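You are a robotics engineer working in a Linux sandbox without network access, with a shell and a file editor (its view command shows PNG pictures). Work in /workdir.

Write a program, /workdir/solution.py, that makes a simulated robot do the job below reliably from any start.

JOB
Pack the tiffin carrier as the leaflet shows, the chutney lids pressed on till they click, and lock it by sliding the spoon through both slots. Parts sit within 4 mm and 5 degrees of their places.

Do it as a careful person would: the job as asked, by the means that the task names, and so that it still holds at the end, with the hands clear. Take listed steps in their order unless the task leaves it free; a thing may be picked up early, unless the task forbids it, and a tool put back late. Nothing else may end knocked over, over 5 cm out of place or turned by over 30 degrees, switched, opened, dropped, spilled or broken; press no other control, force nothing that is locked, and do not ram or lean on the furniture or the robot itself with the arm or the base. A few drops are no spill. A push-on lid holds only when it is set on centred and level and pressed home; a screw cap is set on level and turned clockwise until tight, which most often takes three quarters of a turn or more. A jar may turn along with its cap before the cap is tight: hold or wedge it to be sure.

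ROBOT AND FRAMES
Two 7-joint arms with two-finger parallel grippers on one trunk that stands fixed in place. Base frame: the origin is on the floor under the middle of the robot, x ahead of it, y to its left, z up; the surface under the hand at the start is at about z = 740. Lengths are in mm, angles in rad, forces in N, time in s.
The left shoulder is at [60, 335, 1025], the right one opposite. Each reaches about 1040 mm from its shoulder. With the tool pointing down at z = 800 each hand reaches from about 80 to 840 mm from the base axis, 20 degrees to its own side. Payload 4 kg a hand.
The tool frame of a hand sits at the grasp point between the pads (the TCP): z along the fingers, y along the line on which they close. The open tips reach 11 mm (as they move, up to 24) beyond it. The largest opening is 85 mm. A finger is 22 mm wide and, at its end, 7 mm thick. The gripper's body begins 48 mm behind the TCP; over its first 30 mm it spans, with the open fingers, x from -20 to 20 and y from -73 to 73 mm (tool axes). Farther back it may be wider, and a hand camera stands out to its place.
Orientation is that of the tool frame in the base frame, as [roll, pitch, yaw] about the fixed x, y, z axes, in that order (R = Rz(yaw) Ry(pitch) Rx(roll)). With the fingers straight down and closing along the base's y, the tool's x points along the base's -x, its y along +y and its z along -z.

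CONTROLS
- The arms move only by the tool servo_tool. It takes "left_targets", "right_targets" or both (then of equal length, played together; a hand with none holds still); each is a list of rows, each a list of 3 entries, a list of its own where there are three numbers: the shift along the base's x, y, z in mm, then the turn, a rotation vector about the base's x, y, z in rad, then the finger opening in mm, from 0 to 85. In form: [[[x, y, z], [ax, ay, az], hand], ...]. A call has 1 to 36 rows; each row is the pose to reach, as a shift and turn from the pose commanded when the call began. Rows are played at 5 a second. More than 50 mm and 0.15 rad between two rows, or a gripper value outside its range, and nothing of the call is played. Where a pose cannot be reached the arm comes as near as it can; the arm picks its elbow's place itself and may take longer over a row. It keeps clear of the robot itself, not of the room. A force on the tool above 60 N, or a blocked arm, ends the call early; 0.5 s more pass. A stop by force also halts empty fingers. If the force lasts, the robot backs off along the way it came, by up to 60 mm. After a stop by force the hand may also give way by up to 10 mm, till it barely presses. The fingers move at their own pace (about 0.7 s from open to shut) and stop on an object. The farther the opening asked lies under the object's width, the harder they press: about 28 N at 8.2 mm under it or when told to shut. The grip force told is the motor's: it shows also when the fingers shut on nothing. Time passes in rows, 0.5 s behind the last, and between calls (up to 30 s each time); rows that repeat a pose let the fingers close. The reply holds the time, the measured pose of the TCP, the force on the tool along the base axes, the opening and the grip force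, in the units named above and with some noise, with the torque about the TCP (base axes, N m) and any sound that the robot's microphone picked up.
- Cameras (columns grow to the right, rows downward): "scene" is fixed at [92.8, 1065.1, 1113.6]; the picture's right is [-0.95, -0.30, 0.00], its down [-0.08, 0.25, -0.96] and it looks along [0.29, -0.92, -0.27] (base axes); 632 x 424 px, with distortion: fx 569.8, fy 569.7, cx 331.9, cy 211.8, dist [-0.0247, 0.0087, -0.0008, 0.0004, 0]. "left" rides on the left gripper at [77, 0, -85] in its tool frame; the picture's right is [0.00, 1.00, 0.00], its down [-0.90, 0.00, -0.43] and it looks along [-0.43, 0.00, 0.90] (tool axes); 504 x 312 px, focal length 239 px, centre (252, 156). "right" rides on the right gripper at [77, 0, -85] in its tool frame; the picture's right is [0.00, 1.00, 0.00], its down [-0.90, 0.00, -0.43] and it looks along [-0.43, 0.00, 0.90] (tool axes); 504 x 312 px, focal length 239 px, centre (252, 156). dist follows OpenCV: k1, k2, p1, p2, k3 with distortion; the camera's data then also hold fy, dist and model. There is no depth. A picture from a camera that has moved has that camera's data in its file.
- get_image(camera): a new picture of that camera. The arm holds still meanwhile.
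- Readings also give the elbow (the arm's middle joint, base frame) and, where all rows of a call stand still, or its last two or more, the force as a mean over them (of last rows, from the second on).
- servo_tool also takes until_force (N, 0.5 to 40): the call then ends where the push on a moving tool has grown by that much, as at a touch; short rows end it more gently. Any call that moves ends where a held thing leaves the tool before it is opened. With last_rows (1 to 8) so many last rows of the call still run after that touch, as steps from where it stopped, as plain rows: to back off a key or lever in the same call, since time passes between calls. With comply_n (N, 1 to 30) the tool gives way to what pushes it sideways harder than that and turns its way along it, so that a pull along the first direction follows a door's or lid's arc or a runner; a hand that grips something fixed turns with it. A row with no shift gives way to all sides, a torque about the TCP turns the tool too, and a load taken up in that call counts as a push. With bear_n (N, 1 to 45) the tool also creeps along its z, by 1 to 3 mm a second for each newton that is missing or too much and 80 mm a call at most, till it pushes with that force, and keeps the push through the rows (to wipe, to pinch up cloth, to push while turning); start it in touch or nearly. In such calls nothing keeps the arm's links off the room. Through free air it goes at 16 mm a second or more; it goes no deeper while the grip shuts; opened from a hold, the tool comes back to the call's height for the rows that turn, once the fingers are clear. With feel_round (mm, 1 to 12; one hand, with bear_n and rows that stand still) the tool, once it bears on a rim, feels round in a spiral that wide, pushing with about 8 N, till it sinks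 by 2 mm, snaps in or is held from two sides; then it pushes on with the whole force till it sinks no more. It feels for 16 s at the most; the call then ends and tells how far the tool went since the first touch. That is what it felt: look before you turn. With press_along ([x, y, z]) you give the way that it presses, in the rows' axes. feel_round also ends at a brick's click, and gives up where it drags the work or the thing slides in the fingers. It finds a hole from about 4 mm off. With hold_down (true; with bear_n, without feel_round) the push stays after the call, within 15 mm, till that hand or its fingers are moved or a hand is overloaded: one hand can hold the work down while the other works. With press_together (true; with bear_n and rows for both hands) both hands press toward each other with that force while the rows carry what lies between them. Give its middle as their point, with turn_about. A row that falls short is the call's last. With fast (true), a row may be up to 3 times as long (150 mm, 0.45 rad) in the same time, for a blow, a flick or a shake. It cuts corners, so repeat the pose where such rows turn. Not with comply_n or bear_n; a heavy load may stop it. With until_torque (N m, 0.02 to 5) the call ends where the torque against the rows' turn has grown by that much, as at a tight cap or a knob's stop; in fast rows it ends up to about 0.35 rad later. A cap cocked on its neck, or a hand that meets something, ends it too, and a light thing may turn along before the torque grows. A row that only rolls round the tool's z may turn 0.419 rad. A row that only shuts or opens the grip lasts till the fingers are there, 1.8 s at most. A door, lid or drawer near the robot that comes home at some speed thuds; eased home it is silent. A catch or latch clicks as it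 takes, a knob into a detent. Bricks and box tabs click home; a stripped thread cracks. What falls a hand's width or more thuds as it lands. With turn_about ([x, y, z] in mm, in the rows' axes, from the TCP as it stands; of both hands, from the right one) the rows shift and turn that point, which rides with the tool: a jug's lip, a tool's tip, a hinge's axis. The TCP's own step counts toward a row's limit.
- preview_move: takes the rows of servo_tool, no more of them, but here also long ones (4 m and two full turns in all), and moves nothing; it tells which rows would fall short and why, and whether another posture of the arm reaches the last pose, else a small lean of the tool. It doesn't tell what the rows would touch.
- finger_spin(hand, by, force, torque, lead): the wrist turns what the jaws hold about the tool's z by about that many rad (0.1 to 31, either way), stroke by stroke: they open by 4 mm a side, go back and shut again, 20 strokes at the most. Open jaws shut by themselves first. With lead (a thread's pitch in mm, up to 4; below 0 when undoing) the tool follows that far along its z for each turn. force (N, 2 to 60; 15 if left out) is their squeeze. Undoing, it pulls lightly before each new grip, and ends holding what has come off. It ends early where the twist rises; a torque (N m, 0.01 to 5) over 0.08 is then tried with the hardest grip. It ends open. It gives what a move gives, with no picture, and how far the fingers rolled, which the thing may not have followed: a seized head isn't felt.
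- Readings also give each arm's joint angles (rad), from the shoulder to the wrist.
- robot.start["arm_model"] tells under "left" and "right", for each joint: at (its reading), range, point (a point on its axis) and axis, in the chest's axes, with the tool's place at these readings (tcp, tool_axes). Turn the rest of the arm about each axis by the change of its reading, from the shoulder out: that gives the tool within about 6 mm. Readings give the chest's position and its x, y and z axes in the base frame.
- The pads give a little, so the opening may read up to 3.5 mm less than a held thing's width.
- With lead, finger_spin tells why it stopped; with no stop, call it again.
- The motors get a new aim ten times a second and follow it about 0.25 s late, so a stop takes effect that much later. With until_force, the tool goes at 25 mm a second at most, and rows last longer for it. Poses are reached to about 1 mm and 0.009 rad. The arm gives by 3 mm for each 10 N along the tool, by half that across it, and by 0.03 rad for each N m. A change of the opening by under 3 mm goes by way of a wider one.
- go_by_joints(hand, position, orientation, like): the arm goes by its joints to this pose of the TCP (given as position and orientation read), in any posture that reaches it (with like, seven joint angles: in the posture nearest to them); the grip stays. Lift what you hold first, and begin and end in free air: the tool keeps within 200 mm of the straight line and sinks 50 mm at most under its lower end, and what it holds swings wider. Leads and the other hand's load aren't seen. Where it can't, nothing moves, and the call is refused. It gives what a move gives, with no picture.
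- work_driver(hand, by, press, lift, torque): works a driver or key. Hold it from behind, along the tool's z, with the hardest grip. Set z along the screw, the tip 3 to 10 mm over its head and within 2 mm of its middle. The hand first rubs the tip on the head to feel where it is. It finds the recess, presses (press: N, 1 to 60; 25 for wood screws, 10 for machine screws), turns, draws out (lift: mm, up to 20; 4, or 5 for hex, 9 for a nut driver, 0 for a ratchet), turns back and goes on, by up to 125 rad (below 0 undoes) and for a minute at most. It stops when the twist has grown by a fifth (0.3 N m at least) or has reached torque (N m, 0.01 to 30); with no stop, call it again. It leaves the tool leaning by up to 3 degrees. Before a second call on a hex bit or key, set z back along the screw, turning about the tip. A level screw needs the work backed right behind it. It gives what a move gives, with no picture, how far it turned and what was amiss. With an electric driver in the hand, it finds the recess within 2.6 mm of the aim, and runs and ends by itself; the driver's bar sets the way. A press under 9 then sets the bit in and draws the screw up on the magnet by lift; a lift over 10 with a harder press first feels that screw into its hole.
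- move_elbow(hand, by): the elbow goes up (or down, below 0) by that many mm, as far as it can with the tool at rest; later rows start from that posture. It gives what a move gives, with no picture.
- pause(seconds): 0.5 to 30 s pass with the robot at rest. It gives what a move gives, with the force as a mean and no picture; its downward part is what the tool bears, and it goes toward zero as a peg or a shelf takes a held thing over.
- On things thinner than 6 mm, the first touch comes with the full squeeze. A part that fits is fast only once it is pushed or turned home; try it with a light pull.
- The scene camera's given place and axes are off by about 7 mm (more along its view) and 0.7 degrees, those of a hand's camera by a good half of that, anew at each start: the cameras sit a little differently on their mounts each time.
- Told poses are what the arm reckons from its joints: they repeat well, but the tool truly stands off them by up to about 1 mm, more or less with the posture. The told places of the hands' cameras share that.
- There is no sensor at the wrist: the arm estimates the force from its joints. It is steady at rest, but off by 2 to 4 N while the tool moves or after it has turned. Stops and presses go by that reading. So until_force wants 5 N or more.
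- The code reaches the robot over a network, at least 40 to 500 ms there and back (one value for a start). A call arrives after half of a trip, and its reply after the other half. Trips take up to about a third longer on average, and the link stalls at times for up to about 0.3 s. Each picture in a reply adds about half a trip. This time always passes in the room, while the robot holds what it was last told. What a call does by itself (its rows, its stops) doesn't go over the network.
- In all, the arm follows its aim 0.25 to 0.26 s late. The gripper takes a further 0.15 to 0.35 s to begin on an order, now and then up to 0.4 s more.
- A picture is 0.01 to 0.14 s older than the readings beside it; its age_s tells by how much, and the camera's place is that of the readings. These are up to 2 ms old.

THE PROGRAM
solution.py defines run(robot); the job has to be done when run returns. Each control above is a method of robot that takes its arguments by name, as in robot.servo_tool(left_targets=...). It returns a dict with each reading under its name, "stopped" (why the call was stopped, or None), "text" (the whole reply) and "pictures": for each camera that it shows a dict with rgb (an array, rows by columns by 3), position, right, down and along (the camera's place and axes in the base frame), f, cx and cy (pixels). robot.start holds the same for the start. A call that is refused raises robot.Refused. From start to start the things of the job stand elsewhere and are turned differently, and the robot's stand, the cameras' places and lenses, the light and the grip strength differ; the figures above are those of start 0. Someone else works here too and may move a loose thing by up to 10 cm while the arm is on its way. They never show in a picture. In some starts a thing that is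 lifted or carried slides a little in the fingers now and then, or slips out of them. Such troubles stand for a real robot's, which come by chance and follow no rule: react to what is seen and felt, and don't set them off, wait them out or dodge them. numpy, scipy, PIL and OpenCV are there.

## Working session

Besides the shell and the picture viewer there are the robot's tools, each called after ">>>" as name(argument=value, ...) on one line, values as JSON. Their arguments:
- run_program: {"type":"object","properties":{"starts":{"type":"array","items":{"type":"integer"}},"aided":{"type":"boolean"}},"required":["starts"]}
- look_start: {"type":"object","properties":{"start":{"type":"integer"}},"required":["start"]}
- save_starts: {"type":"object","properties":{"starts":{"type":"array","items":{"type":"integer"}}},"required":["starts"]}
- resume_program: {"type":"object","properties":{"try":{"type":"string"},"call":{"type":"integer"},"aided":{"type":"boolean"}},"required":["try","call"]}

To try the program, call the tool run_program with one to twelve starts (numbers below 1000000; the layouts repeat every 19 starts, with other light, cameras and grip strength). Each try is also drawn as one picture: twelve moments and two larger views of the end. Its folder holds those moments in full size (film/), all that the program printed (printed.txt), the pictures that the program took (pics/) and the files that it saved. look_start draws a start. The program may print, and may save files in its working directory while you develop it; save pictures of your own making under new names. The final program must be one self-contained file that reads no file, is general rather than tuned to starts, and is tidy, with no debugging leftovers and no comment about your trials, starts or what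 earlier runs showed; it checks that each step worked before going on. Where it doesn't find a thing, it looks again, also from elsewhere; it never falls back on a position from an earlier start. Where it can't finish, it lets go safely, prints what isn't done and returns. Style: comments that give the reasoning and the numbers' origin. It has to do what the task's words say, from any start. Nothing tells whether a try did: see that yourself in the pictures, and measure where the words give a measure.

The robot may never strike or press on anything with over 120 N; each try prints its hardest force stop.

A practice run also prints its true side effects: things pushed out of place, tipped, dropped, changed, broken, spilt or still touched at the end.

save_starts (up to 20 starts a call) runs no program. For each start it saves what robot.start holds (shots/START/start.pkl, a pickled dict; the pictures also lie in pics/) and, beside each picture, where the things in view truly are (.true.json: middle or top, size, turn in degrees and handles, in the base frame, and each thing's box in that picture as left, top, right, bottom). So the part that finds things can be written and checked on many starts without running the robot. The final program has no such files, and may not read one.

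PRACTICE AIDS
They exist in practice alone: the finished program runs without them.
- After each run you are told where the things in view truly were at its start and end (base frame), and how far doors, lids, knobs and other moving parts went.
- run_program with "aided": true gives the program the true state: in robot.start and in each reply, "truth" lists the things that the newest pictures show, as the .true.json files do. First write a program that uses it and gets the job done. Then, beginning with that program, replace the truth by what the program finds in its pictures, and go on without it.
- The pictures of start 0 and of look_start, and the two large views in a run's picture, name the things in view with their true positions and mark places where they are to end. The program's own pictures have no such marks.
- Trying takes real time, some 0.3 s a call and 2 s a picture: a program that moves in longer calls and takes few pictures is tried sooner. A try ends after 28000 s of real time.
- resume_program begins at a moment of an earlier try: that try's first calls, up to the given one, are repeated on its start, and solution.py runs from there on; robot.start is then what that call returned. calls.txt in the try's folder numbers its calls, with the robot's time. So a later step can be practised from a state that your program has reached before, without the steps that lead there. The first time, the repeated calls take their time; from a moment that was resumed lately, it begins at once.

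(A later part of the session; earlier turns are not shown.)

```bash
cd /workdir && cat src/i_bench.py src/j_plan.py
```

```text
# ---------------------------------------------------------------- what stands where

WHITE_TRAY, RED_TRAY = (138, 148), (154, 174)  # half sizes
TO_THE_RIGHT = -np.pi / 2
CELL = 5.0  # of the height map


class Bench:
    """The things on the table, as last seen."""

    def __init__(self):
        self.frame, self.cover, self.spoon = make_frame(), make_cover(), make_spoon()
        self.tins = {colour: make_tin(colour) for colour in DIVIDERS}
        self.pakodas, self.eggs = [make_pakoda() for _ in range(6)], [make_egg() for _ in range(2)]
        self.pots = {colour: make_pot(colour) for colour in ("green", "red")}
        self.caps = {colour: make_cap(colour) for colour in self.pots}
        self.loose = [*self.tins.values(), self.cover, self.spoon, *self.pakodas, *self.eggs,
                      *self.pots.values(), *self.caps.values()]
        self.packed = [self.frame]
        self.top = self.frame  # the uppermost steel part in the frame
        self.trays = {}
        self.fixed = np.zeros((0, 3))

    def obstacles(self, *without):
        parts = [part for part in self.loose + self.packed if part.pose and part not in without]
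        return np.concatenate([self.fixed] + [part.pose @ part.surface for part in parts])

    def floor(self, p):
        on_tray = any((abs(pose.inv @ p)[:2] < size).all() for size, pose in self.trays.items())
        return TRAY if on_tray else TABLE

    def standing(self, pose):
        return Pose.flat([*pose.p[:2], self.floor(pose.p)], pose.yaw)

    def heights(self, load=None, berth=0):
        """A function that tells how high things stand within 20 mm of given points.
        The frame counts as a pillar of radius `berth`."""
        def cells(points):
            return tuple(np.clip((points[:, :2] + [200, 900]) / CELL, 0, [259, 379]).astype(int).T)

        points = self.obstacles(load)
        if berth and self.frame.pose:
            pillar = lathe(*[(radius, UPRIGHT_TOP) for radius in range(10, berth, 20)])
            points = np.concatenate([points, self.frame.pose @ pillar])
        grid = np.full((260, 380), TRAY + 40)  # as high as an egg, should one have been moved
        np.maximum.at(grid, cells(points), points[:, 2])
        grid = cv2.dilate(grid, np.ones((9, 9)))
        return lambda points: grid[cells(points)]

    def note_trays(self, views):
        for size in (WHITE_TRAY, RED_TRAY):
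            rim = tray_rim(*size)
            fittings = white_tray_fittings() if size == WHITE_TRAY else rim[:0]
            edges = np.concatenate([rim, fittings])
            tray = Part("tray", edges[:, 0], 1, model=lambda eye: edges[::5])
            guesses = [Pose.flat(p + TABLE * Z, yaw) for yaw in angles(4, 4)
                       for p in find_anywhere(views, Pose.flat(TABLE * Z, yaw) @ rim, 1)]
            self.trays[size] = max((tray.sight(views, guess, 6, 2 * DEG) for guess in guesses), key=score_of)[0]
            self.fixed = np.concatenate([self.fixed, self.trays[size] @ tray.surface])

    def note_leaflet(self, views, sheet):
        """The sheet is 460 wide, and stands where the views agree on what its plane shows."""
        pitch = 4
        flats = [flatten(view, sheet, pitch) for view in views]
        agreement = sum((a * b * m * n)[:60].sum(0) for (a, m), (b, n) in itertools.combinations(flats, 2))
        agreement = np.minimum(agreement / np.percentile(agreement, 70), 1)
        first = np.convolve(agreement, np.ones(460 // pitch), "valid").argmax()
        cells = np.dstack(np.meshgrid(np.arange(first - 6, first + 460 // pitch + 6, 2), np.arange(0, 78, 2)))
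        self.fixed = np.concatenate([self.fixed, sheet_points(sheet, cells, pitch).reshape(-1, 3)])

    def note_all(self, views):
        self.note_steel(views)
        self.note_spoon(views)
        self.note_coloured(views)

    def note_steel(self, views):
        """Find the frame with what is packed in it, and the tins and lid that are still loose."""
        def sightings(part, z, rim):
            places = find_anywhere(views, ring(rim[0], z + rim[1]), 6)
            return [part.sight(views, Pose(p + z * Z), 4, np.pi) for p in places]

        rims = {self.frame: (72.5, 6), self.cover: (TIN_RADIUS, COVER_TOP)}
        tin_rim = (TIN_RADIUS - TIN_WALL / 2, TIN_HEIGHT)
        z = self.top.pose.p[2] if self.top.pose else TABLE
        self.shift_stack(max(sightings(self.top, z, rims.get(self.top, tin_rim)), key=score_of)[0])
        if self.cover in self.loose:
            pose = max(sightings(self.cover, TRAY, rims[self.cover]), key=score_of)[0]
            self.cover.pose = facing(self.standing(pose), TO_THE_RIGHT)
        colours = [colour for colour, tin in self.tins.items() if tin in self.loose]
        scores = []
        for colour in colours:
            tin = self.tins[colour]
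            scores.append([(pose, score and score + search_edges(
                tin.shown_in(views, pose), fittings_model(colour), pose, 2, 1)[1])
                for pose, score in sightings(tin, TRAY, tin_rim)])
        order = max(itertools.permutations(range(6), len(colours)),
                    key=lambda order: sum(row[k][1] for row, k in zip(scores, order)))
        for colour, row, k in zip(colours, scores, order):
            self.tins[colour].pose = facing(self.standing(row[k][0]), TO_THE_RIGHT)

    def note_spoon(self, views):
        if self.spoon in self.loose:
            on_rests = self.trays[WHITE_TRAY] @ Pose.flat((113, 0, 17), -np.pi / 2)
            self.spoon.pose = self.spoon.sight(views, on_rests, 4, 2 * DEG)[0]

    def sightings(self, part, views, z):
        """Everything in the views that could be this coloured part standing at about this height."""
        found = []
        for p in find_patches(views, part.tint, z + part.height / 2, 0.45 * part.radius, 1.3 * part.radius):
            pose, score = part.sight(views, Pose([*p[:2], z]), 8, np.pi, rise=2)
            inside = pose @ ring(0.55 * part.radius, 0.8 * part.height)[:, 0]
            seen = np.concatenate([sample(view.chroma, view.project(inside))[view.sees(inside)] for view in views])
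            if score > 0.4 and len(seen):
                seen = seen[np.argsort(np.linalg.norm(seen, axis=1))[len(seen) // 2:]].mean(0)
                if min([*TINTS.values(), (0.08, 0.04)], key=lambda tint: apart(seen, tint)) == part.tint:
                    found.append((pose, score))
        return found

    def note_coloured(self, views):
        """Give each loose coloured part the best sighting that no other part explains better."""
        parts = [part for part in self.loose if part.tint]
        found = [(score, name, pose) for name, part in {part.name: part for part in parts}.items()
                 for pose, score in self.sightings(part, views, TABLE + 2)
                 if apart(pose.p, self.frame.pose.p) > TIN_RADIUS + 10]
        for part in parts:
            part.pose = None
        for score, name, pose in sorted(found, key=lambda entry: -entry[0]):
            waiting = [part for part in parts if part.name == name and not part.pose]
            if waiting and all(apart(part.pose.p, pose.p) > 22 for part in parts if part.pose):
                waiting[0].pose = self.standing(pose)

    def shift_stack(self, pose):
        """The uppermost steel part was seen at this pose; all that is packed went with it."""
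        if self.top.pose:
            pose = facing(pose, self.top.pose.yaw)
            shift = pose @ self.top.pose.inv
            for part in self.packed:
                part.pose = shift @ part.pose
        self.top.pose = pose

    def note_stack(self, views, span=8):
        """Bring the frame and its contents up to date from close views."""
        pose, score = self.top.sight(views, self.top.pose, span, span / 100)
        if score < self.top.least_score:
            raise Trouble("the frame is not where it was")
        self.shift_stack(pose)
        if self.top is not self.frame:
            bottom = min(self.top.pose.p[2] - TABLE + TIN_HEIGHT, 172)
            self.frame.pose = fit_edges(views, lambda eye: upright_edges(eye, bottom), self.frame.pose,
                                        [0.5, 0.5, 0.01, 1e-4, 1e-4, 0.007], (3, 2, 1.5))[0]


def facing(pose, yaw):
    """Of a pose and its twin half a turn away, the one that is nearer to this yaw."""
    return pose @ Pose.flat((0, 0, 0), np.pi * (abs(wrap(pose.yaw - yaw)) > np.pi / 2))


def score_of(sighting):
    return sighting[1]


# ---------------------------------------------------------------- planning

HOVER = 50.0  # the last look is taken this far above a grip or a place

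# `take` is the hand's pose in the part's axes, `goal` the part's pose where it is let go.
Plan = namedtuple("Plan", "cost arm grip take goal")


def crowding(arm, hand, width, obstacles, lift):
    """The cost of a hand pose: 0 with room to spare, infinite if blocked or out of reach."""
    if not (arm.reaches(hand) and arm.reaches(hand + lift * Z)):
        return np.inf
    room = clearance(hand, width + 5, obstacles)
    return 24 / room - 2 if room > 0.8 else np.inf


def nearby(points, p):
    return points[apart(points, p) < 120 + 0.9 * (points[:, 2] - TABLE)]


def ways_to_take(arm, part, pose, grip, obstacles):
    takes = [spin @ grip.hand for spin in part.spins]
    return [(crowding(arm, pose @ take, grip.width, obstacles, HOVER + 20), take) for take in takes]


def ways_to_put(arm, part, places, obstacles, finger_floor=0.0):
    """For each grip that serves: its cost, the grip, and its (cost, part pose) choices.

    The fingers stay above `finger_floor`; the part drops what is then left of the way.
    """
    obstacles, found = nearby(obstacles, places[0].p), []
    lift = max(obstacles[apart(obstacles, places[0].p) < 120, 2].max(initial=0) + 30 - places[0].p[2], HOVER + 20)
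    for grip in part.grips:
        if found and grip.cost > min(entry[0] for entry in found) + 12:
            break
        drop = max(0, finger_floor - (places[0] @ grip.hand @ hand_points(grip.width))[:, 2].min())
        goals = [place @ spin + drop * Z for place in places for spin in part.spins]
        goals = [(crowding(arm, goal @ grip.hand, grip.width, obstacles, lift), goal) for goal in goals]
        goals = [(grip.cost + cost + drop / 2, goal) for cost, goal in goals if cost < np.inf]
        if goals:
            found.append((min(cost for cost, _ in goals), grip, goals))
    return sorted(found, key=lambda entry: entry[0])


def plan_transfer(arm, part, pose, puts, obstacles):
    """The cheapest way for one arm to take the part at `pose` to one of `puts`."""
    obstacles = nearby(obstacles, pose.p)
    best = Plan(np.inf, arm, None, None, None)
    for least, grip, goals in puts:
        if least >= best.cost:
            break
        takes = [(cost, take, arm.winding(pose @ take))
                 for cost, take in ways_to_take(arm, part, pose, grip, obstacles) if least + cost < best.cost]
        for put_cost, goal in goals if takes else ():
            winding = arm.winding(goal @ grip.hand)
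            for take_cost, take, first_winding in takes:
                cost = take_cost + put_cost + 0.3 * abs(winding - first_winding)
                if cost < best.cost:
                    best = Plan(cost, arm, grip, take, goal @ grip.hand @ take.inv)
    return best


def free_spots(bench, part, count=4):
    """Roomy places on the white tray, which lies between the arms."""
    spots = bench.trays[WHITE_TRAY] @ [(x, y, 4) for x in range(-90, 91, 10) for y in range(-100, 101, 10)]
    obstacles = bench.obstacles(part)
    room = np.array([apart(obstacles, spot).min() for spot in spots])
    for _ in range(count):
        spot = spots[room.argmax()]
        if room.max() > part.radius + 8:
            yield np.array([*spot[:2], TRAY])
        room[apart(spots, spot) < 45] = 0


def plan_move(bench, arms, part, places, finger_floor):
    """The next transfer of a part: straight to its place if one arm can do that with ease,
    else to a free spot from where it can be gripped anew."""
    obstacles = bench.obstacles(part)
    puts = {arm: ways_to_put(arm, part, places, obstacles, finger_floor) for arm in arms}
    best = min((plan_transfer(arm, part, part.pose, puts[arm], obstacles) for arm in arms), key=lambda plan: plan.cost)
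    direct, detour = True, 8.0
    easiest = min((put[0][0] for put in puts.values() if put), default=np.inf)
    if best.cost > easiest + detour and part.tint:
        total = best.cost
        yaws = [0] if part.turns == ROUND else angles(180, 45)[1:]
        for spot, yaw in itertools.product(free_spots(bench, part), yaws):
            pose = Pose.flat(spot, yaw)
            onward = min(plan_transfer(arm, part, pose, puts[arm], obstacles).cost for arm in arms) + detour
            for arm in arms if onward + 2 < total else ():
                plan = plan_transfer(arm, part, part.pose, ways_to_put(arm, part, [pose], obstacles), obstacles)
                if plan.cost + onward < total:
                    best, total, direct = plan, plan.cost + onward, False
    if best.cost == np.inf:
        raise Trouble(f"no way to grip and place the {part.name}")
    return best, direct
```

```bash
cd /workdir && cat src/k_hands.py src/l_job.py; cat dev/hooks.py dev/lib.py dev/build.sh dev/pv.py
```

```text
# ---------------------------------------------------------------- looking, taking, putting

class Hands:
    """The two arms at the bench. One works at a time while the other waits to the side."""

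    def __init__(self, robot, bench):
        self.bench = bench
        self.left, self.right = self.arms = Arm(robot, "left"), Arm(robot, "right")
        self.arm = self.left

    def get_ready(self):
        """Calibrate both cameras on the leaflet and find everything on the table."""
        for arm in self.arms:
            arm.follow([arm.pose, arm.pose + (arm.home.p[2] - arm.pose.p[2]) * Z], 150)
        for arm in self.arms:
            arm.unwind(arm.home)
        sheet, leaning, downward = None, [], []
        for arm, place, bearing in ((self.right, [500, -10, 1080], 32 * DEG), (self.left, [480, 220, 1080], -15 * DEG)):
            lean = Pose(place, turn(np.cross(-Z, level(bearing)) * 42 * DEG))
            views = []
            for yaw in (45, 135, 225, 315):
                arm.move(lean @ hand_pose((0, 0, 0), bearing + yaw * DEG), FAST)
                views.append(arm.look())
            overview = self.overview(arm)
            arm.mount, sheet = calibrate(views + overview, sheet or find_leaflet(views))
            leaning, downward = leaning + views, downward + overview
            arm.unwind(arm.home)
        self.bench.note_leaflet(leaning + downward, sheet)
        self.bench.note_trays(downward)
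        self.bench.note_all(downward)

    def overview(self, arm, shift=0.0):
        """Three pictures from 440 mm up that cover this arm's half of the table."""
        views = []
        stations = ((130, 1), (440, 1), (280, 0)) if arm is self.left else ((-40, 1), (-320, 1), (-170, 0))
        for y, straight_down in stations:
            hand = hand_pose((0, 0, 0), np.pi, -CAMERA_TILT * straight_down)
            arm.move(hand + ([475 + shift, y + shift, 1180] - hand @ MOUNT.p), FAST)
            views.append(arm.look())
        return views

    def survey(self, shift):
        views = []
        for arm in sorted(self.arms, key=lambda arm: arm is not self.arm):
            self.use(arm)
            self.travel(Pose([400, 200 * arm.sign, 1080], arm.home.R))
            arm.set_grip(85)
            views += self.overview(arm, shift)
        self.bench.note_all(views)

    def use(self, arm):
        if arm is not self.arm:
            self.park()
            self.arm = arm

    def park(self):
        self.travel(self.arm.home)
        if abs(self.arm.joints[2]) > 0.6:  # the elbow has wandered to the side
            self.arm.unwind(self.arm.home)

    def lift_needed(self, arm, hand, heights, opening):
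        """How much higher the hand must be to clear all things by 20 mm, and to keep the
        wrist 265 mm from the shoulder, which is as close as the elbow lets it come."""
        points = hand_points(opening)
        if arm.load:
            points = np.concatenate([points, arm.held @ arm.load.surface])
        points = hand @ points
        wrist = arm.wrist(hand)
        folded = np.sqrt(265 ** 2 - apart(wrist, 0) ** 2) - wrist[2] if apart(wrist, 0) < 265 else 0
        return max(0, folded, (heights(points) + 20 - points[:, 2]).max())

    def travel(self, goal, descend=True):
        """Rise, cross over as low as is safe, and come straight down to the goal."""
        arm = self.arm
        heights = self.bench.heights(arm.load, berth=100)
        way = arm.between(arm.pose, goal, level_load=bool(arm.load) and arm.load.turns != 1)
        zs = np.array([pose.p[2] + self.lift_needed(arm, pose, heights, arm.opening) for pose in way])
        zs = maximum_filter1d(zs, 3, mode="nearest")
        zs = np.minimum(np.maximum.accumulate(zs), np.maximum.accumulate(zs[::-1])[::-1])
        way = [Pose([*pose.p[:2], z], pose.R) for pose, z in zip(way, zs)]
        if zs[0] > arm.pose.p[2] + 3:
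            arm.move(way[0])
        arm.follow([arm.pose] + way, FAST)
        if descend and zs[-1] > goal.p[2] + 1:
            arm.move(goal)

    def look_down(self, point, height):
        """A picture from straight above a point, by the working arm if it reaches there."""
        heights = self.bench.heights()
        choices = []
        for arm, yaw, pitch in itertools.product(self.arms, angles(180, 15)[1:], (-CAMERA_TILT, -0.25)):
            hand = hand_pose((0, 0, 0), yaw, pitch)
            hand += point + height * Z - hand @ MOUNT.p
            lift = self.lift_needed(arm, hand, heights, 85.0)
            hand += lift * Z
            if arm.reaches(hand, 1.5) and arm.reaches(Pose([*hand.p[:2], 1030], hand.R), 1.5):
                cost = (abs(arm.winding(hand) - arm.winding(arm.pose)) + lift / 30 + 4 * (arm is not self.arm)
                        + abs(apart(arm.wrist(hand), 0) - 450) / 100 + (pitch > -CAMERA_TILT))
                choices.append((cost, arm, hand))
        if not choices:
            raise Trouble("neither hand can look there")
        _, arm, hand = min(choices, key=lambda choice: choice[0])
        self.use(arm)
        self.travel(hand + 30 * Z, descend=False)
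        arm.grip = 85.0
        arm.move(hand)
        arm.set_grip(85)
        return arm.look()

    def inspect(self, part):
        """Look closely at a loose part."""
        view = self.look_down(part.pose.p + part.height * Z, 200 + part.radius)
        pose, score = part.sight([view], part.pose, 10, np.pi if part.turns == 1 else 0.15)
        if score < part.least_score:
            raise Trouble(f"the {part.name} is not where it was")
        part.pose = pose

    def take(self, part, plan):
        """Grip a part and lift it clear."""
        self.use(plan.arm)
        arm, width = plan.arm, plan.grip.width
        room = clearance(part.pose @ plan.take, width + 5, self.bench.obstacles(part))
        self.travel(part.pose @ plan.take + HOVER * Z, descend=False)
        arm.set_grip(width + 5 + np.clip(1.5 * (room - 2), 0, 12))
        arm.move(part.pose @ plan.take + HOVER * Z)
        pose, score = part.sight([arm.look()], part.pose, 6, 0.0)
        if score < part.least_score:
            raise Trouble(f"the {part.name} is not where it was")
        # From above the yaw of a lumpy thing shows better than from here.
        part.pose = Pose(pose.p, part.pose.R if part.tint else pose.R)
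        if arm.feel_to(part.pose @ plan.take) > 3.5:
            raise Trouble(f"the fingers met something above the {part.name}")
        arm.set_grip(width - part.squeeze)
        if not width - 0.75 * part.squeeze < arm.opening < width + 5:
            raise Trouble(f"the fingers did not close on the {part.name}")
        arm.load, arm.held = part, plan.take.inv
        arm.move(arm.pose + HOVER * Z, 60)

    def check_load(self):
        """See how the part sits in the fingers now; it may have slid. Returns the view past it."""
        arm, part = self.arm, self.arm.load
        view = arm.look()
        expected = view.tool @ arm.held
        pose, score = part.sight([view], expected, 4, 0.0, *((0.2, 0.001) if part.tint else (2, 0.05)))
        if score < 0.5 * part.least_score:
            raise Trouble(f"the {part.name} has left the fingers")
        if part.tint:
            pose = Pose(pose.p, expected.R)
        arm.held = view.tool.inv @ pose
        return view.past(pose @ part.surface)

    def let_go(self, wider=6.0):
        arm = self.arm
        arm.load.pose = arm.pose @ arm.held
        arm.set_grip(arm.opening + wider)
        arm.load = arm.held = None
        arm.move(arm.pose + HOVER * Z, 50)

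    def set_aside(self, part, plan):
        arm = self.arm
        self.travel(plan.goal @ arm.held.inv + HOVER * Z)
        self.check_load()
        arm.feel_to(plan.goal @ arm.held.inv)
        self.let_go(10)


# ---------------------------------------------------------------- the job

FRAME_FLOOR, STACK_PITCH, CAP_SEAT = 4.0, 53.0, 24.5


class Packer:
    def __init__(self, robot):
        self.bench = Bench()
        self.hands = Hands(robot, self.bench)

    def look_at_stack(self):
        view = self.hands.look_down(self.bench.frame.pose @ (UPRIGHT_TOP * Z), 140)
        self.bench.note_stack([view])
        return view

    def fetch(self, part, places, finger_floor=0.0):
        """Take a part so that it can be put at one of these places. Returns where, in the
        axes of the stack's top."""
        hands, bench = self.hands, self.bench
        for _ in range(3):
            hands.inspect(part)
            plan, direct = plan_move(bench, hands.arms, part, [bench.top.pose @ place for place in places],
                                     finger_floor and bench.top.pose.p[2] + finger_floor)
            hands.take(part, plan)
            if direct:
                return bench.top.pose.inv @ plan.goal
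            hands.set_aside(part, plan)
        raise Trouble(f"no grip on the {part.name} serves")

    def stack(self, part):
        """Lower a tin or the lid over the uprights."""
        hands, bench = self.hands, self.bench
        self.look_at_stack()
        rise = FRAME_FLOOR if bench.top is bench.frame else STACK_PITCH
        self.fetch(part, [Pose(rise * Z)])
        arm = hands.arm
        seat = bench.top.pose.p[2] + rise - TABLE
        hands.check_load()
        hands.travel(bench.frame.pose @ Pose((UPRIGHT_TOP + 20) * Z) @ arm.held.inv)
        hands.check_load()
        arm.move(bench.frame.pose @ Pose((UPRIGHT_TOP + 6) * Z) @ arm.held.inv)
        arm.settle()
        left = arm.feel_to(bench.frame.pose @ Pose((seat - 3) * Z) @ arm.held.inv)
        if left > 7:
            raise Trouble(f"the {part.name} caught {left:.0f} mm above its seat")
        hands.let_go(12)
        bench.loose.remove(part)
        bench.packed.append(part)
        bench.top = part
        part.pose = bench.frame.pose @ Pose(seat * Z)

    def fill(self, part, places, finger_floor=0.0):
        """Put a part into the uppermost tin."""
        hands, bench = self.hands, self.bench
        place = self.fetch(part, places, finger_floor)
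        arm = hands.arm
        hands.travel(bench.top.pose @ place @ arm.held.inv + HOVER * Z, descend=False)
        bench.note_stack([hands.check_load()])
        hand = bench.top.pose @ place @ arm.held.inv
        arm.move(Pose([*hand.p[:2], arm.pose.p[2]], hand.R))
        arm.move(hand + HOVER * Z, 70)
        bench.note_stack([hands.check_load()], 4)
        hand = bench.top.pose @ place @ arm.held.inv
        arm.move(hand + (HOVER - 5) * Z)
        left = arm.feel_to(hand)
        if part in bench.caps.values():
            arm.servo([arm.pose] * 8, bear_n=30)
        elif left > 4:
            raise Trouble(f"the {part.name} caught {left:.0f} mm above its place")
        hands.let_go()
        bench.loose.remove(part)
        bench.packed.append(part)
        part.pose = bench.top.pose @ Pose(places[0].p, place.R)
        view = self.look_at_stack()
        part.pose = part.sight([view], part.pose, 8, 0.4)[0]

    def pack(self):
        bench = self.bench
        self.hands.get_ready()
        bench.frame.pose = facing(bench.frame.pose, heading(self.hands.right.shoulder - bench.frame.pose.p))
        self.stack(bench.tins["red"])
        self.look_at_stack()
        for k, pakoda in enumerate(bench.pakodas):
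            angle = (30 + 60 * k) * DEG
            self.fill(pakoda, [Pose.flat(43 * level(angle) + TIN_FLOOR * Z, angle + flip) for flip in (0, np.pi)], DIVIDER_TOP + 1.5)
        self.stack(bench.tins["yellow"])
        self.look_at_stack()
        for x, egg in zip((-25, 25), bench.eggs):
            self.fill(egg, [Pose.flat((x, 0, TIN_FLOOR), np.pi / 2)], DIVIDER_TOP + 1.5)
        self.stack(bench.tins["green"])
        self.look_at_stack()
        for x, pot in zip((-32, 32), bench.pots.values()):
            self.fill(pot, [Pose((x, 0, TIN_FLOOR))])
        for colour, cap in bench.caps.items():
            self.fill(cap, [Pose(bench.top.pose.inv @ bench.pots[colour].pose.p + CAP_SEAT * Z)])
        self.stack(bench.cover)
        self.look_at_stack()
        self.hands.park()


def run(robot):
    Packer(robot).pack()


# ---- development hooks (not part of the final program)
import pickle as _pk, sys as _sys, time as _time, traceback as _tb
np.set_printoptions(precision=1, suppress=True, linewidth=200)
_S=dict(n=0,truth=[],t=0,calls=0,t0=_time.time());_logf=open('log.txt','w')
def _log(*a):
    _logf.write(f"{_S['t']:.0f}s c{_S['calls']} "+' '.join(str(x) for x in a)+'\n');_logf.flush()
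_print=print
def print(*a): _log('PRINT',*a);_print(*a)
def _who(k=2,n=2): return '_'.join(_sys._getframe(j).f_code.co_name for j in range(k+n-1,k-1,-1)).replace('<','').replace('>','')
class _Robot:
    def __init__(s,r): s.r=r;s.start=r.start;s.Refused=r.Refused
    def __getattr__(s,n):
        def f(**k):
            rep=getattr(s.r,n)(**k);_S['calls']+=1;_S['t']=rep.get('time_s',_S['t']);_S['rep']=rep
            if n=='get_image': _S['truth']=rep.get('truth') or []
            if rep.get('stopped'): _log('STOP',rep['stopped'][:200])
            for key in rep:
                if 'sound' in key or 'hear' in key or 'micro' in key: _log('SOUND',key,rep[key])
            if 'bear_n' in k or _S['calls']==1: _log('TEXT',list(rep.keys()) if _S['calls']==1 else '',' | '.join(l for l in rep['text'].split('\n') if not any(w in l for w in ('joint ang','elbow','chest','orientation')))[:900])
            return rep
        return f
_look0=Arm.look
def _look(self):
    v=_look0(self);rep=_S['rep']
    name=f"v{_S['n']:03d}_{self.side[0]}_{_who()}";_S['n']+=1
    _pk.dump(dict(rep['pictures'][self.side],w=self.opening,mp=self.mount.p,mR=self.mount.R,side=self.side,truth=rep.get('truth'),q=self.joints,t=_S['t'],state=_state()),open(name+'.pkl','wb'))
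    v.name=name;_log('look',name,self.pose.p,_ypr(self.pose),'w',self.opening,'q',self.joints)
    return v
Arm.look=_look
def _ypr(h): return (Rotation.from_matrix(h.R@FINGERS_DOWN.T).as_euler('ZYX')*[1,-1,1]/DEG).round().astype(int)
_NM={'frame':'frame','red tin':'red-b','yellow tin':'yellow-b','green tin':'green-b','tiffin lid':'tiffin lid','spoon':'spoon','pakoda':'pakoda','egg':'egg','red pot':'tomato','green pot':'mint','green pot lid':'green pot lid','red pot lid':'red pot lid'}
def _vs_truth(part,pose):
    T=[t for t in _S['truth'] if _NM.get(part.name,'?') in t['name']]
    if not T: return ''
    t=min(T,key=lambda t:apart(pose.p,t['centre']));c=pose@(Z*t['size'][2]/2*(part.name!='spoon'))
    return f"err {c-t['centre']} yaw {wrap(pose.yaw/DEG-t['yaw'],360/min(part.turns,1000)):.1f} ttilt {t['tilt']}"
_sight0=Part.sight
def _sight(self,views,guess,*a,**k):
    pose,score=_sight0(self,views,guess,*a,**k)
    if len(views)<=2:
        d=guess.inv@pose
        _log('  sight',self.name,f'{score:.2f}',pose.p,f'yaw {pose.yaw/DEG:.1f} tilt {pose.tilt/DEG:.1f} moved',pose.p-guess.p,turn_vector(d.R)/DEG,_vs_truth(self,pose))
    return pose,score
Part.sight=_sight
def _wrapm(cls,name,after):
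    f0=getattr(cls,name)
    def f(self,*a,**k):
        r=f0(self,*a,**k);after(self,r,*a);return r
    setattr(cls,name,f)
_wrapm(Arm,'feel_to',lambda s,r,*a:_log('  feel_to left',round(r,1),s.pose.p-a[0].p,'z',s.pose.p[2].round(1),'F',s.force))
_wrapm(Arm,'set_grip',lambda s,r,*a:a[0]<85 and _log('  grip',round(float(a[0]),1),'->',s.opening,s.reply[s.side+'_gripper_force'],'F',s.force))
_wrapm(Bench,'note_stack',lambda s,r,*a:_log('  frame',_vs_truth(s.frame,s.frame.pose)))
_plan0=plan_move
def plan_move(*a):
    t=_time.time();p,d=_plan0(*a);_log('PLAN',a[2].name,p.arm.side,'direct' if d else 'RELAY',round(p.cost,1),_ypr(p.take),'goal',p.goal.p,f'{_time.time()-t:.1f}s real {_time.time()-_S["t0"]:.0f}');return p,d
def _parts(B): return [B.frame,*B.tins.values(),B.cover,B.spoon,*B.pakodas,*B.eggs,*B.pots.values(),*B.caps.values()]
def _state():
    P=_S['P'];B=P.bench;A=_parts(B);pr=lambda p:(p.p,p.R) if p else None
    return dict(poses=[pr(p.pose) for p in A],packed=[A.index(p) for p in B.packed],top=A.index(B.top),trays={k:pr(v) for k,v in B.trays.items()},fixed=B.fixed.astype(np.float32),
        arms=[(pr(a.mount),a.bias.copy(),a.grip,A.index(a.load) if a.load else None,pr(a.held)) for a in P.hands.arms],arm=P.hands.arms.index(P.hands.arm),calls=_S['calls'])
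def _restore(P,d):
    B=P.bench;A=_parts(B);po=lambda q:Pose(*q) if q else None
    for p,q in zip(A,d['poses']): p.pose=po(q)
    B.packed=[A[k] for k in d['packed']];B.loose=[p for p in A if p not in B.packed];B.top=A[d['top']];B.trays={k:po(v) for k,v in d['trays'].items()};B.fixed=d['fixed'].astype(float)
    for a,(m,b,g,l,h) in zip(P.hands.arms,d['arms']): a.mount,a.bias,a.grip,a.load,a.held=po(m),b,g,(None if l is None else A[l]),po(h)
    P.hands.arm=P.hands.arms[d['arm']]
_init0=Packer.__init__
def _init(self,robot): _S['P']=self;_init0(self,robot)
Packer.__init__=_init
_run0=run
def run(robot):
    try: _main(_Robot(robot))
    except Exception: _log(_tb.format_exc());_print(_tb.format_exc()[-300:])
    _print('sim',_S['t'],'real',round(_time.time()-_S['t0']),'pics',_S['n'])
_main=_run0
import glob,pickle,sys,time,os
DBG={};PADW=3
for _f in sorted(glob.glob('/workdir/src/[a-y]_*.py')): exec(compile(open(_f).read(),_f,'exec'))
np.set_printoptions(precision=2,suppress=True,linewidth=200)
sys.path.insert(0,'/workdir/dev')
from montage import montage
def load(f,mount=None):
    d=pickle.load(open(f,'rb'));v=View(d,d['w'],mount or Pose(d['mp'],d['mR']));v.d=d;v.name=f.split('/')[-1][:-4];v.side=d['side'];return v
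def loadall(pat): return [load(f) for f in sorted(glob.glob(pat))]
def overlay(v,sets,scale=3,box=None,gamma=1):
    im=cv2.resize(v.rgb[...,::-1],None,fx=scale,fy=scale,interpolation=cv2.INTER_CUBIC).clip(0,255)
    im=(255*(im/255)**gamma).astype(np.uint8).copy()
    cols=[(0,0,255),(0,255,0),(255,0,255),(0,255,255),(255,255,0),(255,0,0)]
    allp=[]
    for k,P in enumerate(sets):
        P=np.asarray(P,float)
        if P.ndim==3: P=P[:,0]
        uv=v.project(P) if P.shape[-1]==3 else P
        allp.append(uv.reshape(-1,2))
        for u in uv.reshape(-1,2):
            if abs(u).max()<3000: cv2.circle(im,tuple((((u+.5)*scale-.5)*16).astype(int).tolist()),12,cols[k%6],-1,cv2.LINE_AA,4)
    if box=='auto':
        a=np.concatenate(allp);lo=np.clip(a.min(0)-15,0,[490,300]);hi=np.clip(a.max(0)+15,lo+10,[504,312]);box=[*lo,*hi]
    if box is not None: b=(np.array(box)*scale).astype(int);im=im[b[1]:b[3],b[0]:b[2]]
    return im
def tiles(ims,cols,out,size=400,labels=None):
    o=[]
    w,h=(size,size) if np.isscalar(size) else size
    for k,im in enumerate(ims):
        s=min(w/im.shape[1],h/im.shape[0]);r=cv2.resize(im,None,fx=s,fy=s,interpolation=cv2.INTER_AREA if s<1 else cv2.INTER_CUBIC)[:h,:w]
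        t=np.zeros((h,w,3),np.uint8);t[:r.shape[0],:r.shape[1]]=r
        if labels: cv2.putText(t,str(labels[k]),(2,12),0,.42,(0,255,255))
        o.append(t)
    while len(o)%cols:o.append(o[0]*0)
    cv2.imwrite(out,np.vstack([np.hstack(o[i:i+cols]) for i in range(0,len(o),cols)]))

def survey(s):
    C=pickle.load(open('/workdir/dev/cal7.pkl','rb'))
    return [load(f,Pose(*C[s,f.split('/')[-1][5]])) for f in sorted(glob.glob(f'/workdir/runs/007_start{s}/v*.pkl'))]
def truth(s):
    T=[]
    for v in survey(s)[::-1]:
        for t in v.d['truth']:
            if not any(u['name']==t['name'] and apart(np.array(u['centre']),t['centre'])<15 for u in T): T.append(t)
    return T
def ortho(v,P,ra,rb,res,step=10,gamma=1,A=X,B=Y):
    a,b=np.meshgrid(np.arange(ra[0],ra[1]+1e-6,res),np.arange(rb[0],rb[1]+1e-6,res))
    im=sample(v.rgb,v.project(P@(a[...,None]*A+b[...,None]*B)),cv2.INTER_CUBIC)[...,::-1].clip(0,255)
    im=(255*(im/255)**gamma).astype(np.uint8).copy()
    if not step: return im
    ov=im.copy()
    xs=np.arange(np.ceil(ra[0]/step)*step,ra[1],step);ys=np.arange(np.ceil(rb[0]/step)*step,rb[1],step)
    for x in xs: u=int(round((x-ra[0])/res));cv2.line(ov,(u,0),(u,9999),(0,255,255),1)
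    for y in ys: u=int(round((y-rb[0])/res));cv2.line(ov,(0,u),(9999,u),(0,255,255),1)
    im=cv2.addWeighted(im,.75,ov,.25,0)
    for x in xs: cv2.putText(im,'%g'%x,(int((x-ra[0])/res)+1,10),0,.33,(0,0,255))
    for y in ys: cv2.putText(im,'%g'%y,(0,int((y-rb[0])/res)-1),0,.33,(0,0,255))
    return im
def old(n,h='r',r=3):
    d=pickle.load(open(f'/workdir/runs/00{r}_start0/{n}.pkl','rb'));C=pickle.load(open('/workdir/dev/cal7.pkl','rb'))
    v=View(d,d['w'],Pose(*C[0,h]));v.d=d;return v
#!/bin/bash
# usage: build.sh [extra dev files]
cd /workdir; cat src/[a-y]_*.py dev/hooks.py "$@" > solution.py; python -m pyflakes solution.py 2>/dev/null; python -c "compile(open('solution.py').read(),'s','exec')"
import sys,pickle,cv2
sys.path.insert(0,'/workdir/dev')
from montage import montage
out=sys.argv[1];cols=int(sys.argv[2]);sc=float(sys.argv[3])
ims=[];lab=[]
for a in sys.argv[4:]:
    im=pickle.load(open(a,'rb'))['rgb'][...,::-1].copy() if a.endswith('pkl') else cv2.imread(a)
    if sc<0: im=im[::-1,::-1].copy()
    ims.append(im);lab.append(a.split('/')[-1][:-4])
montage(ims,cols,out,abs(sc),lab)
```

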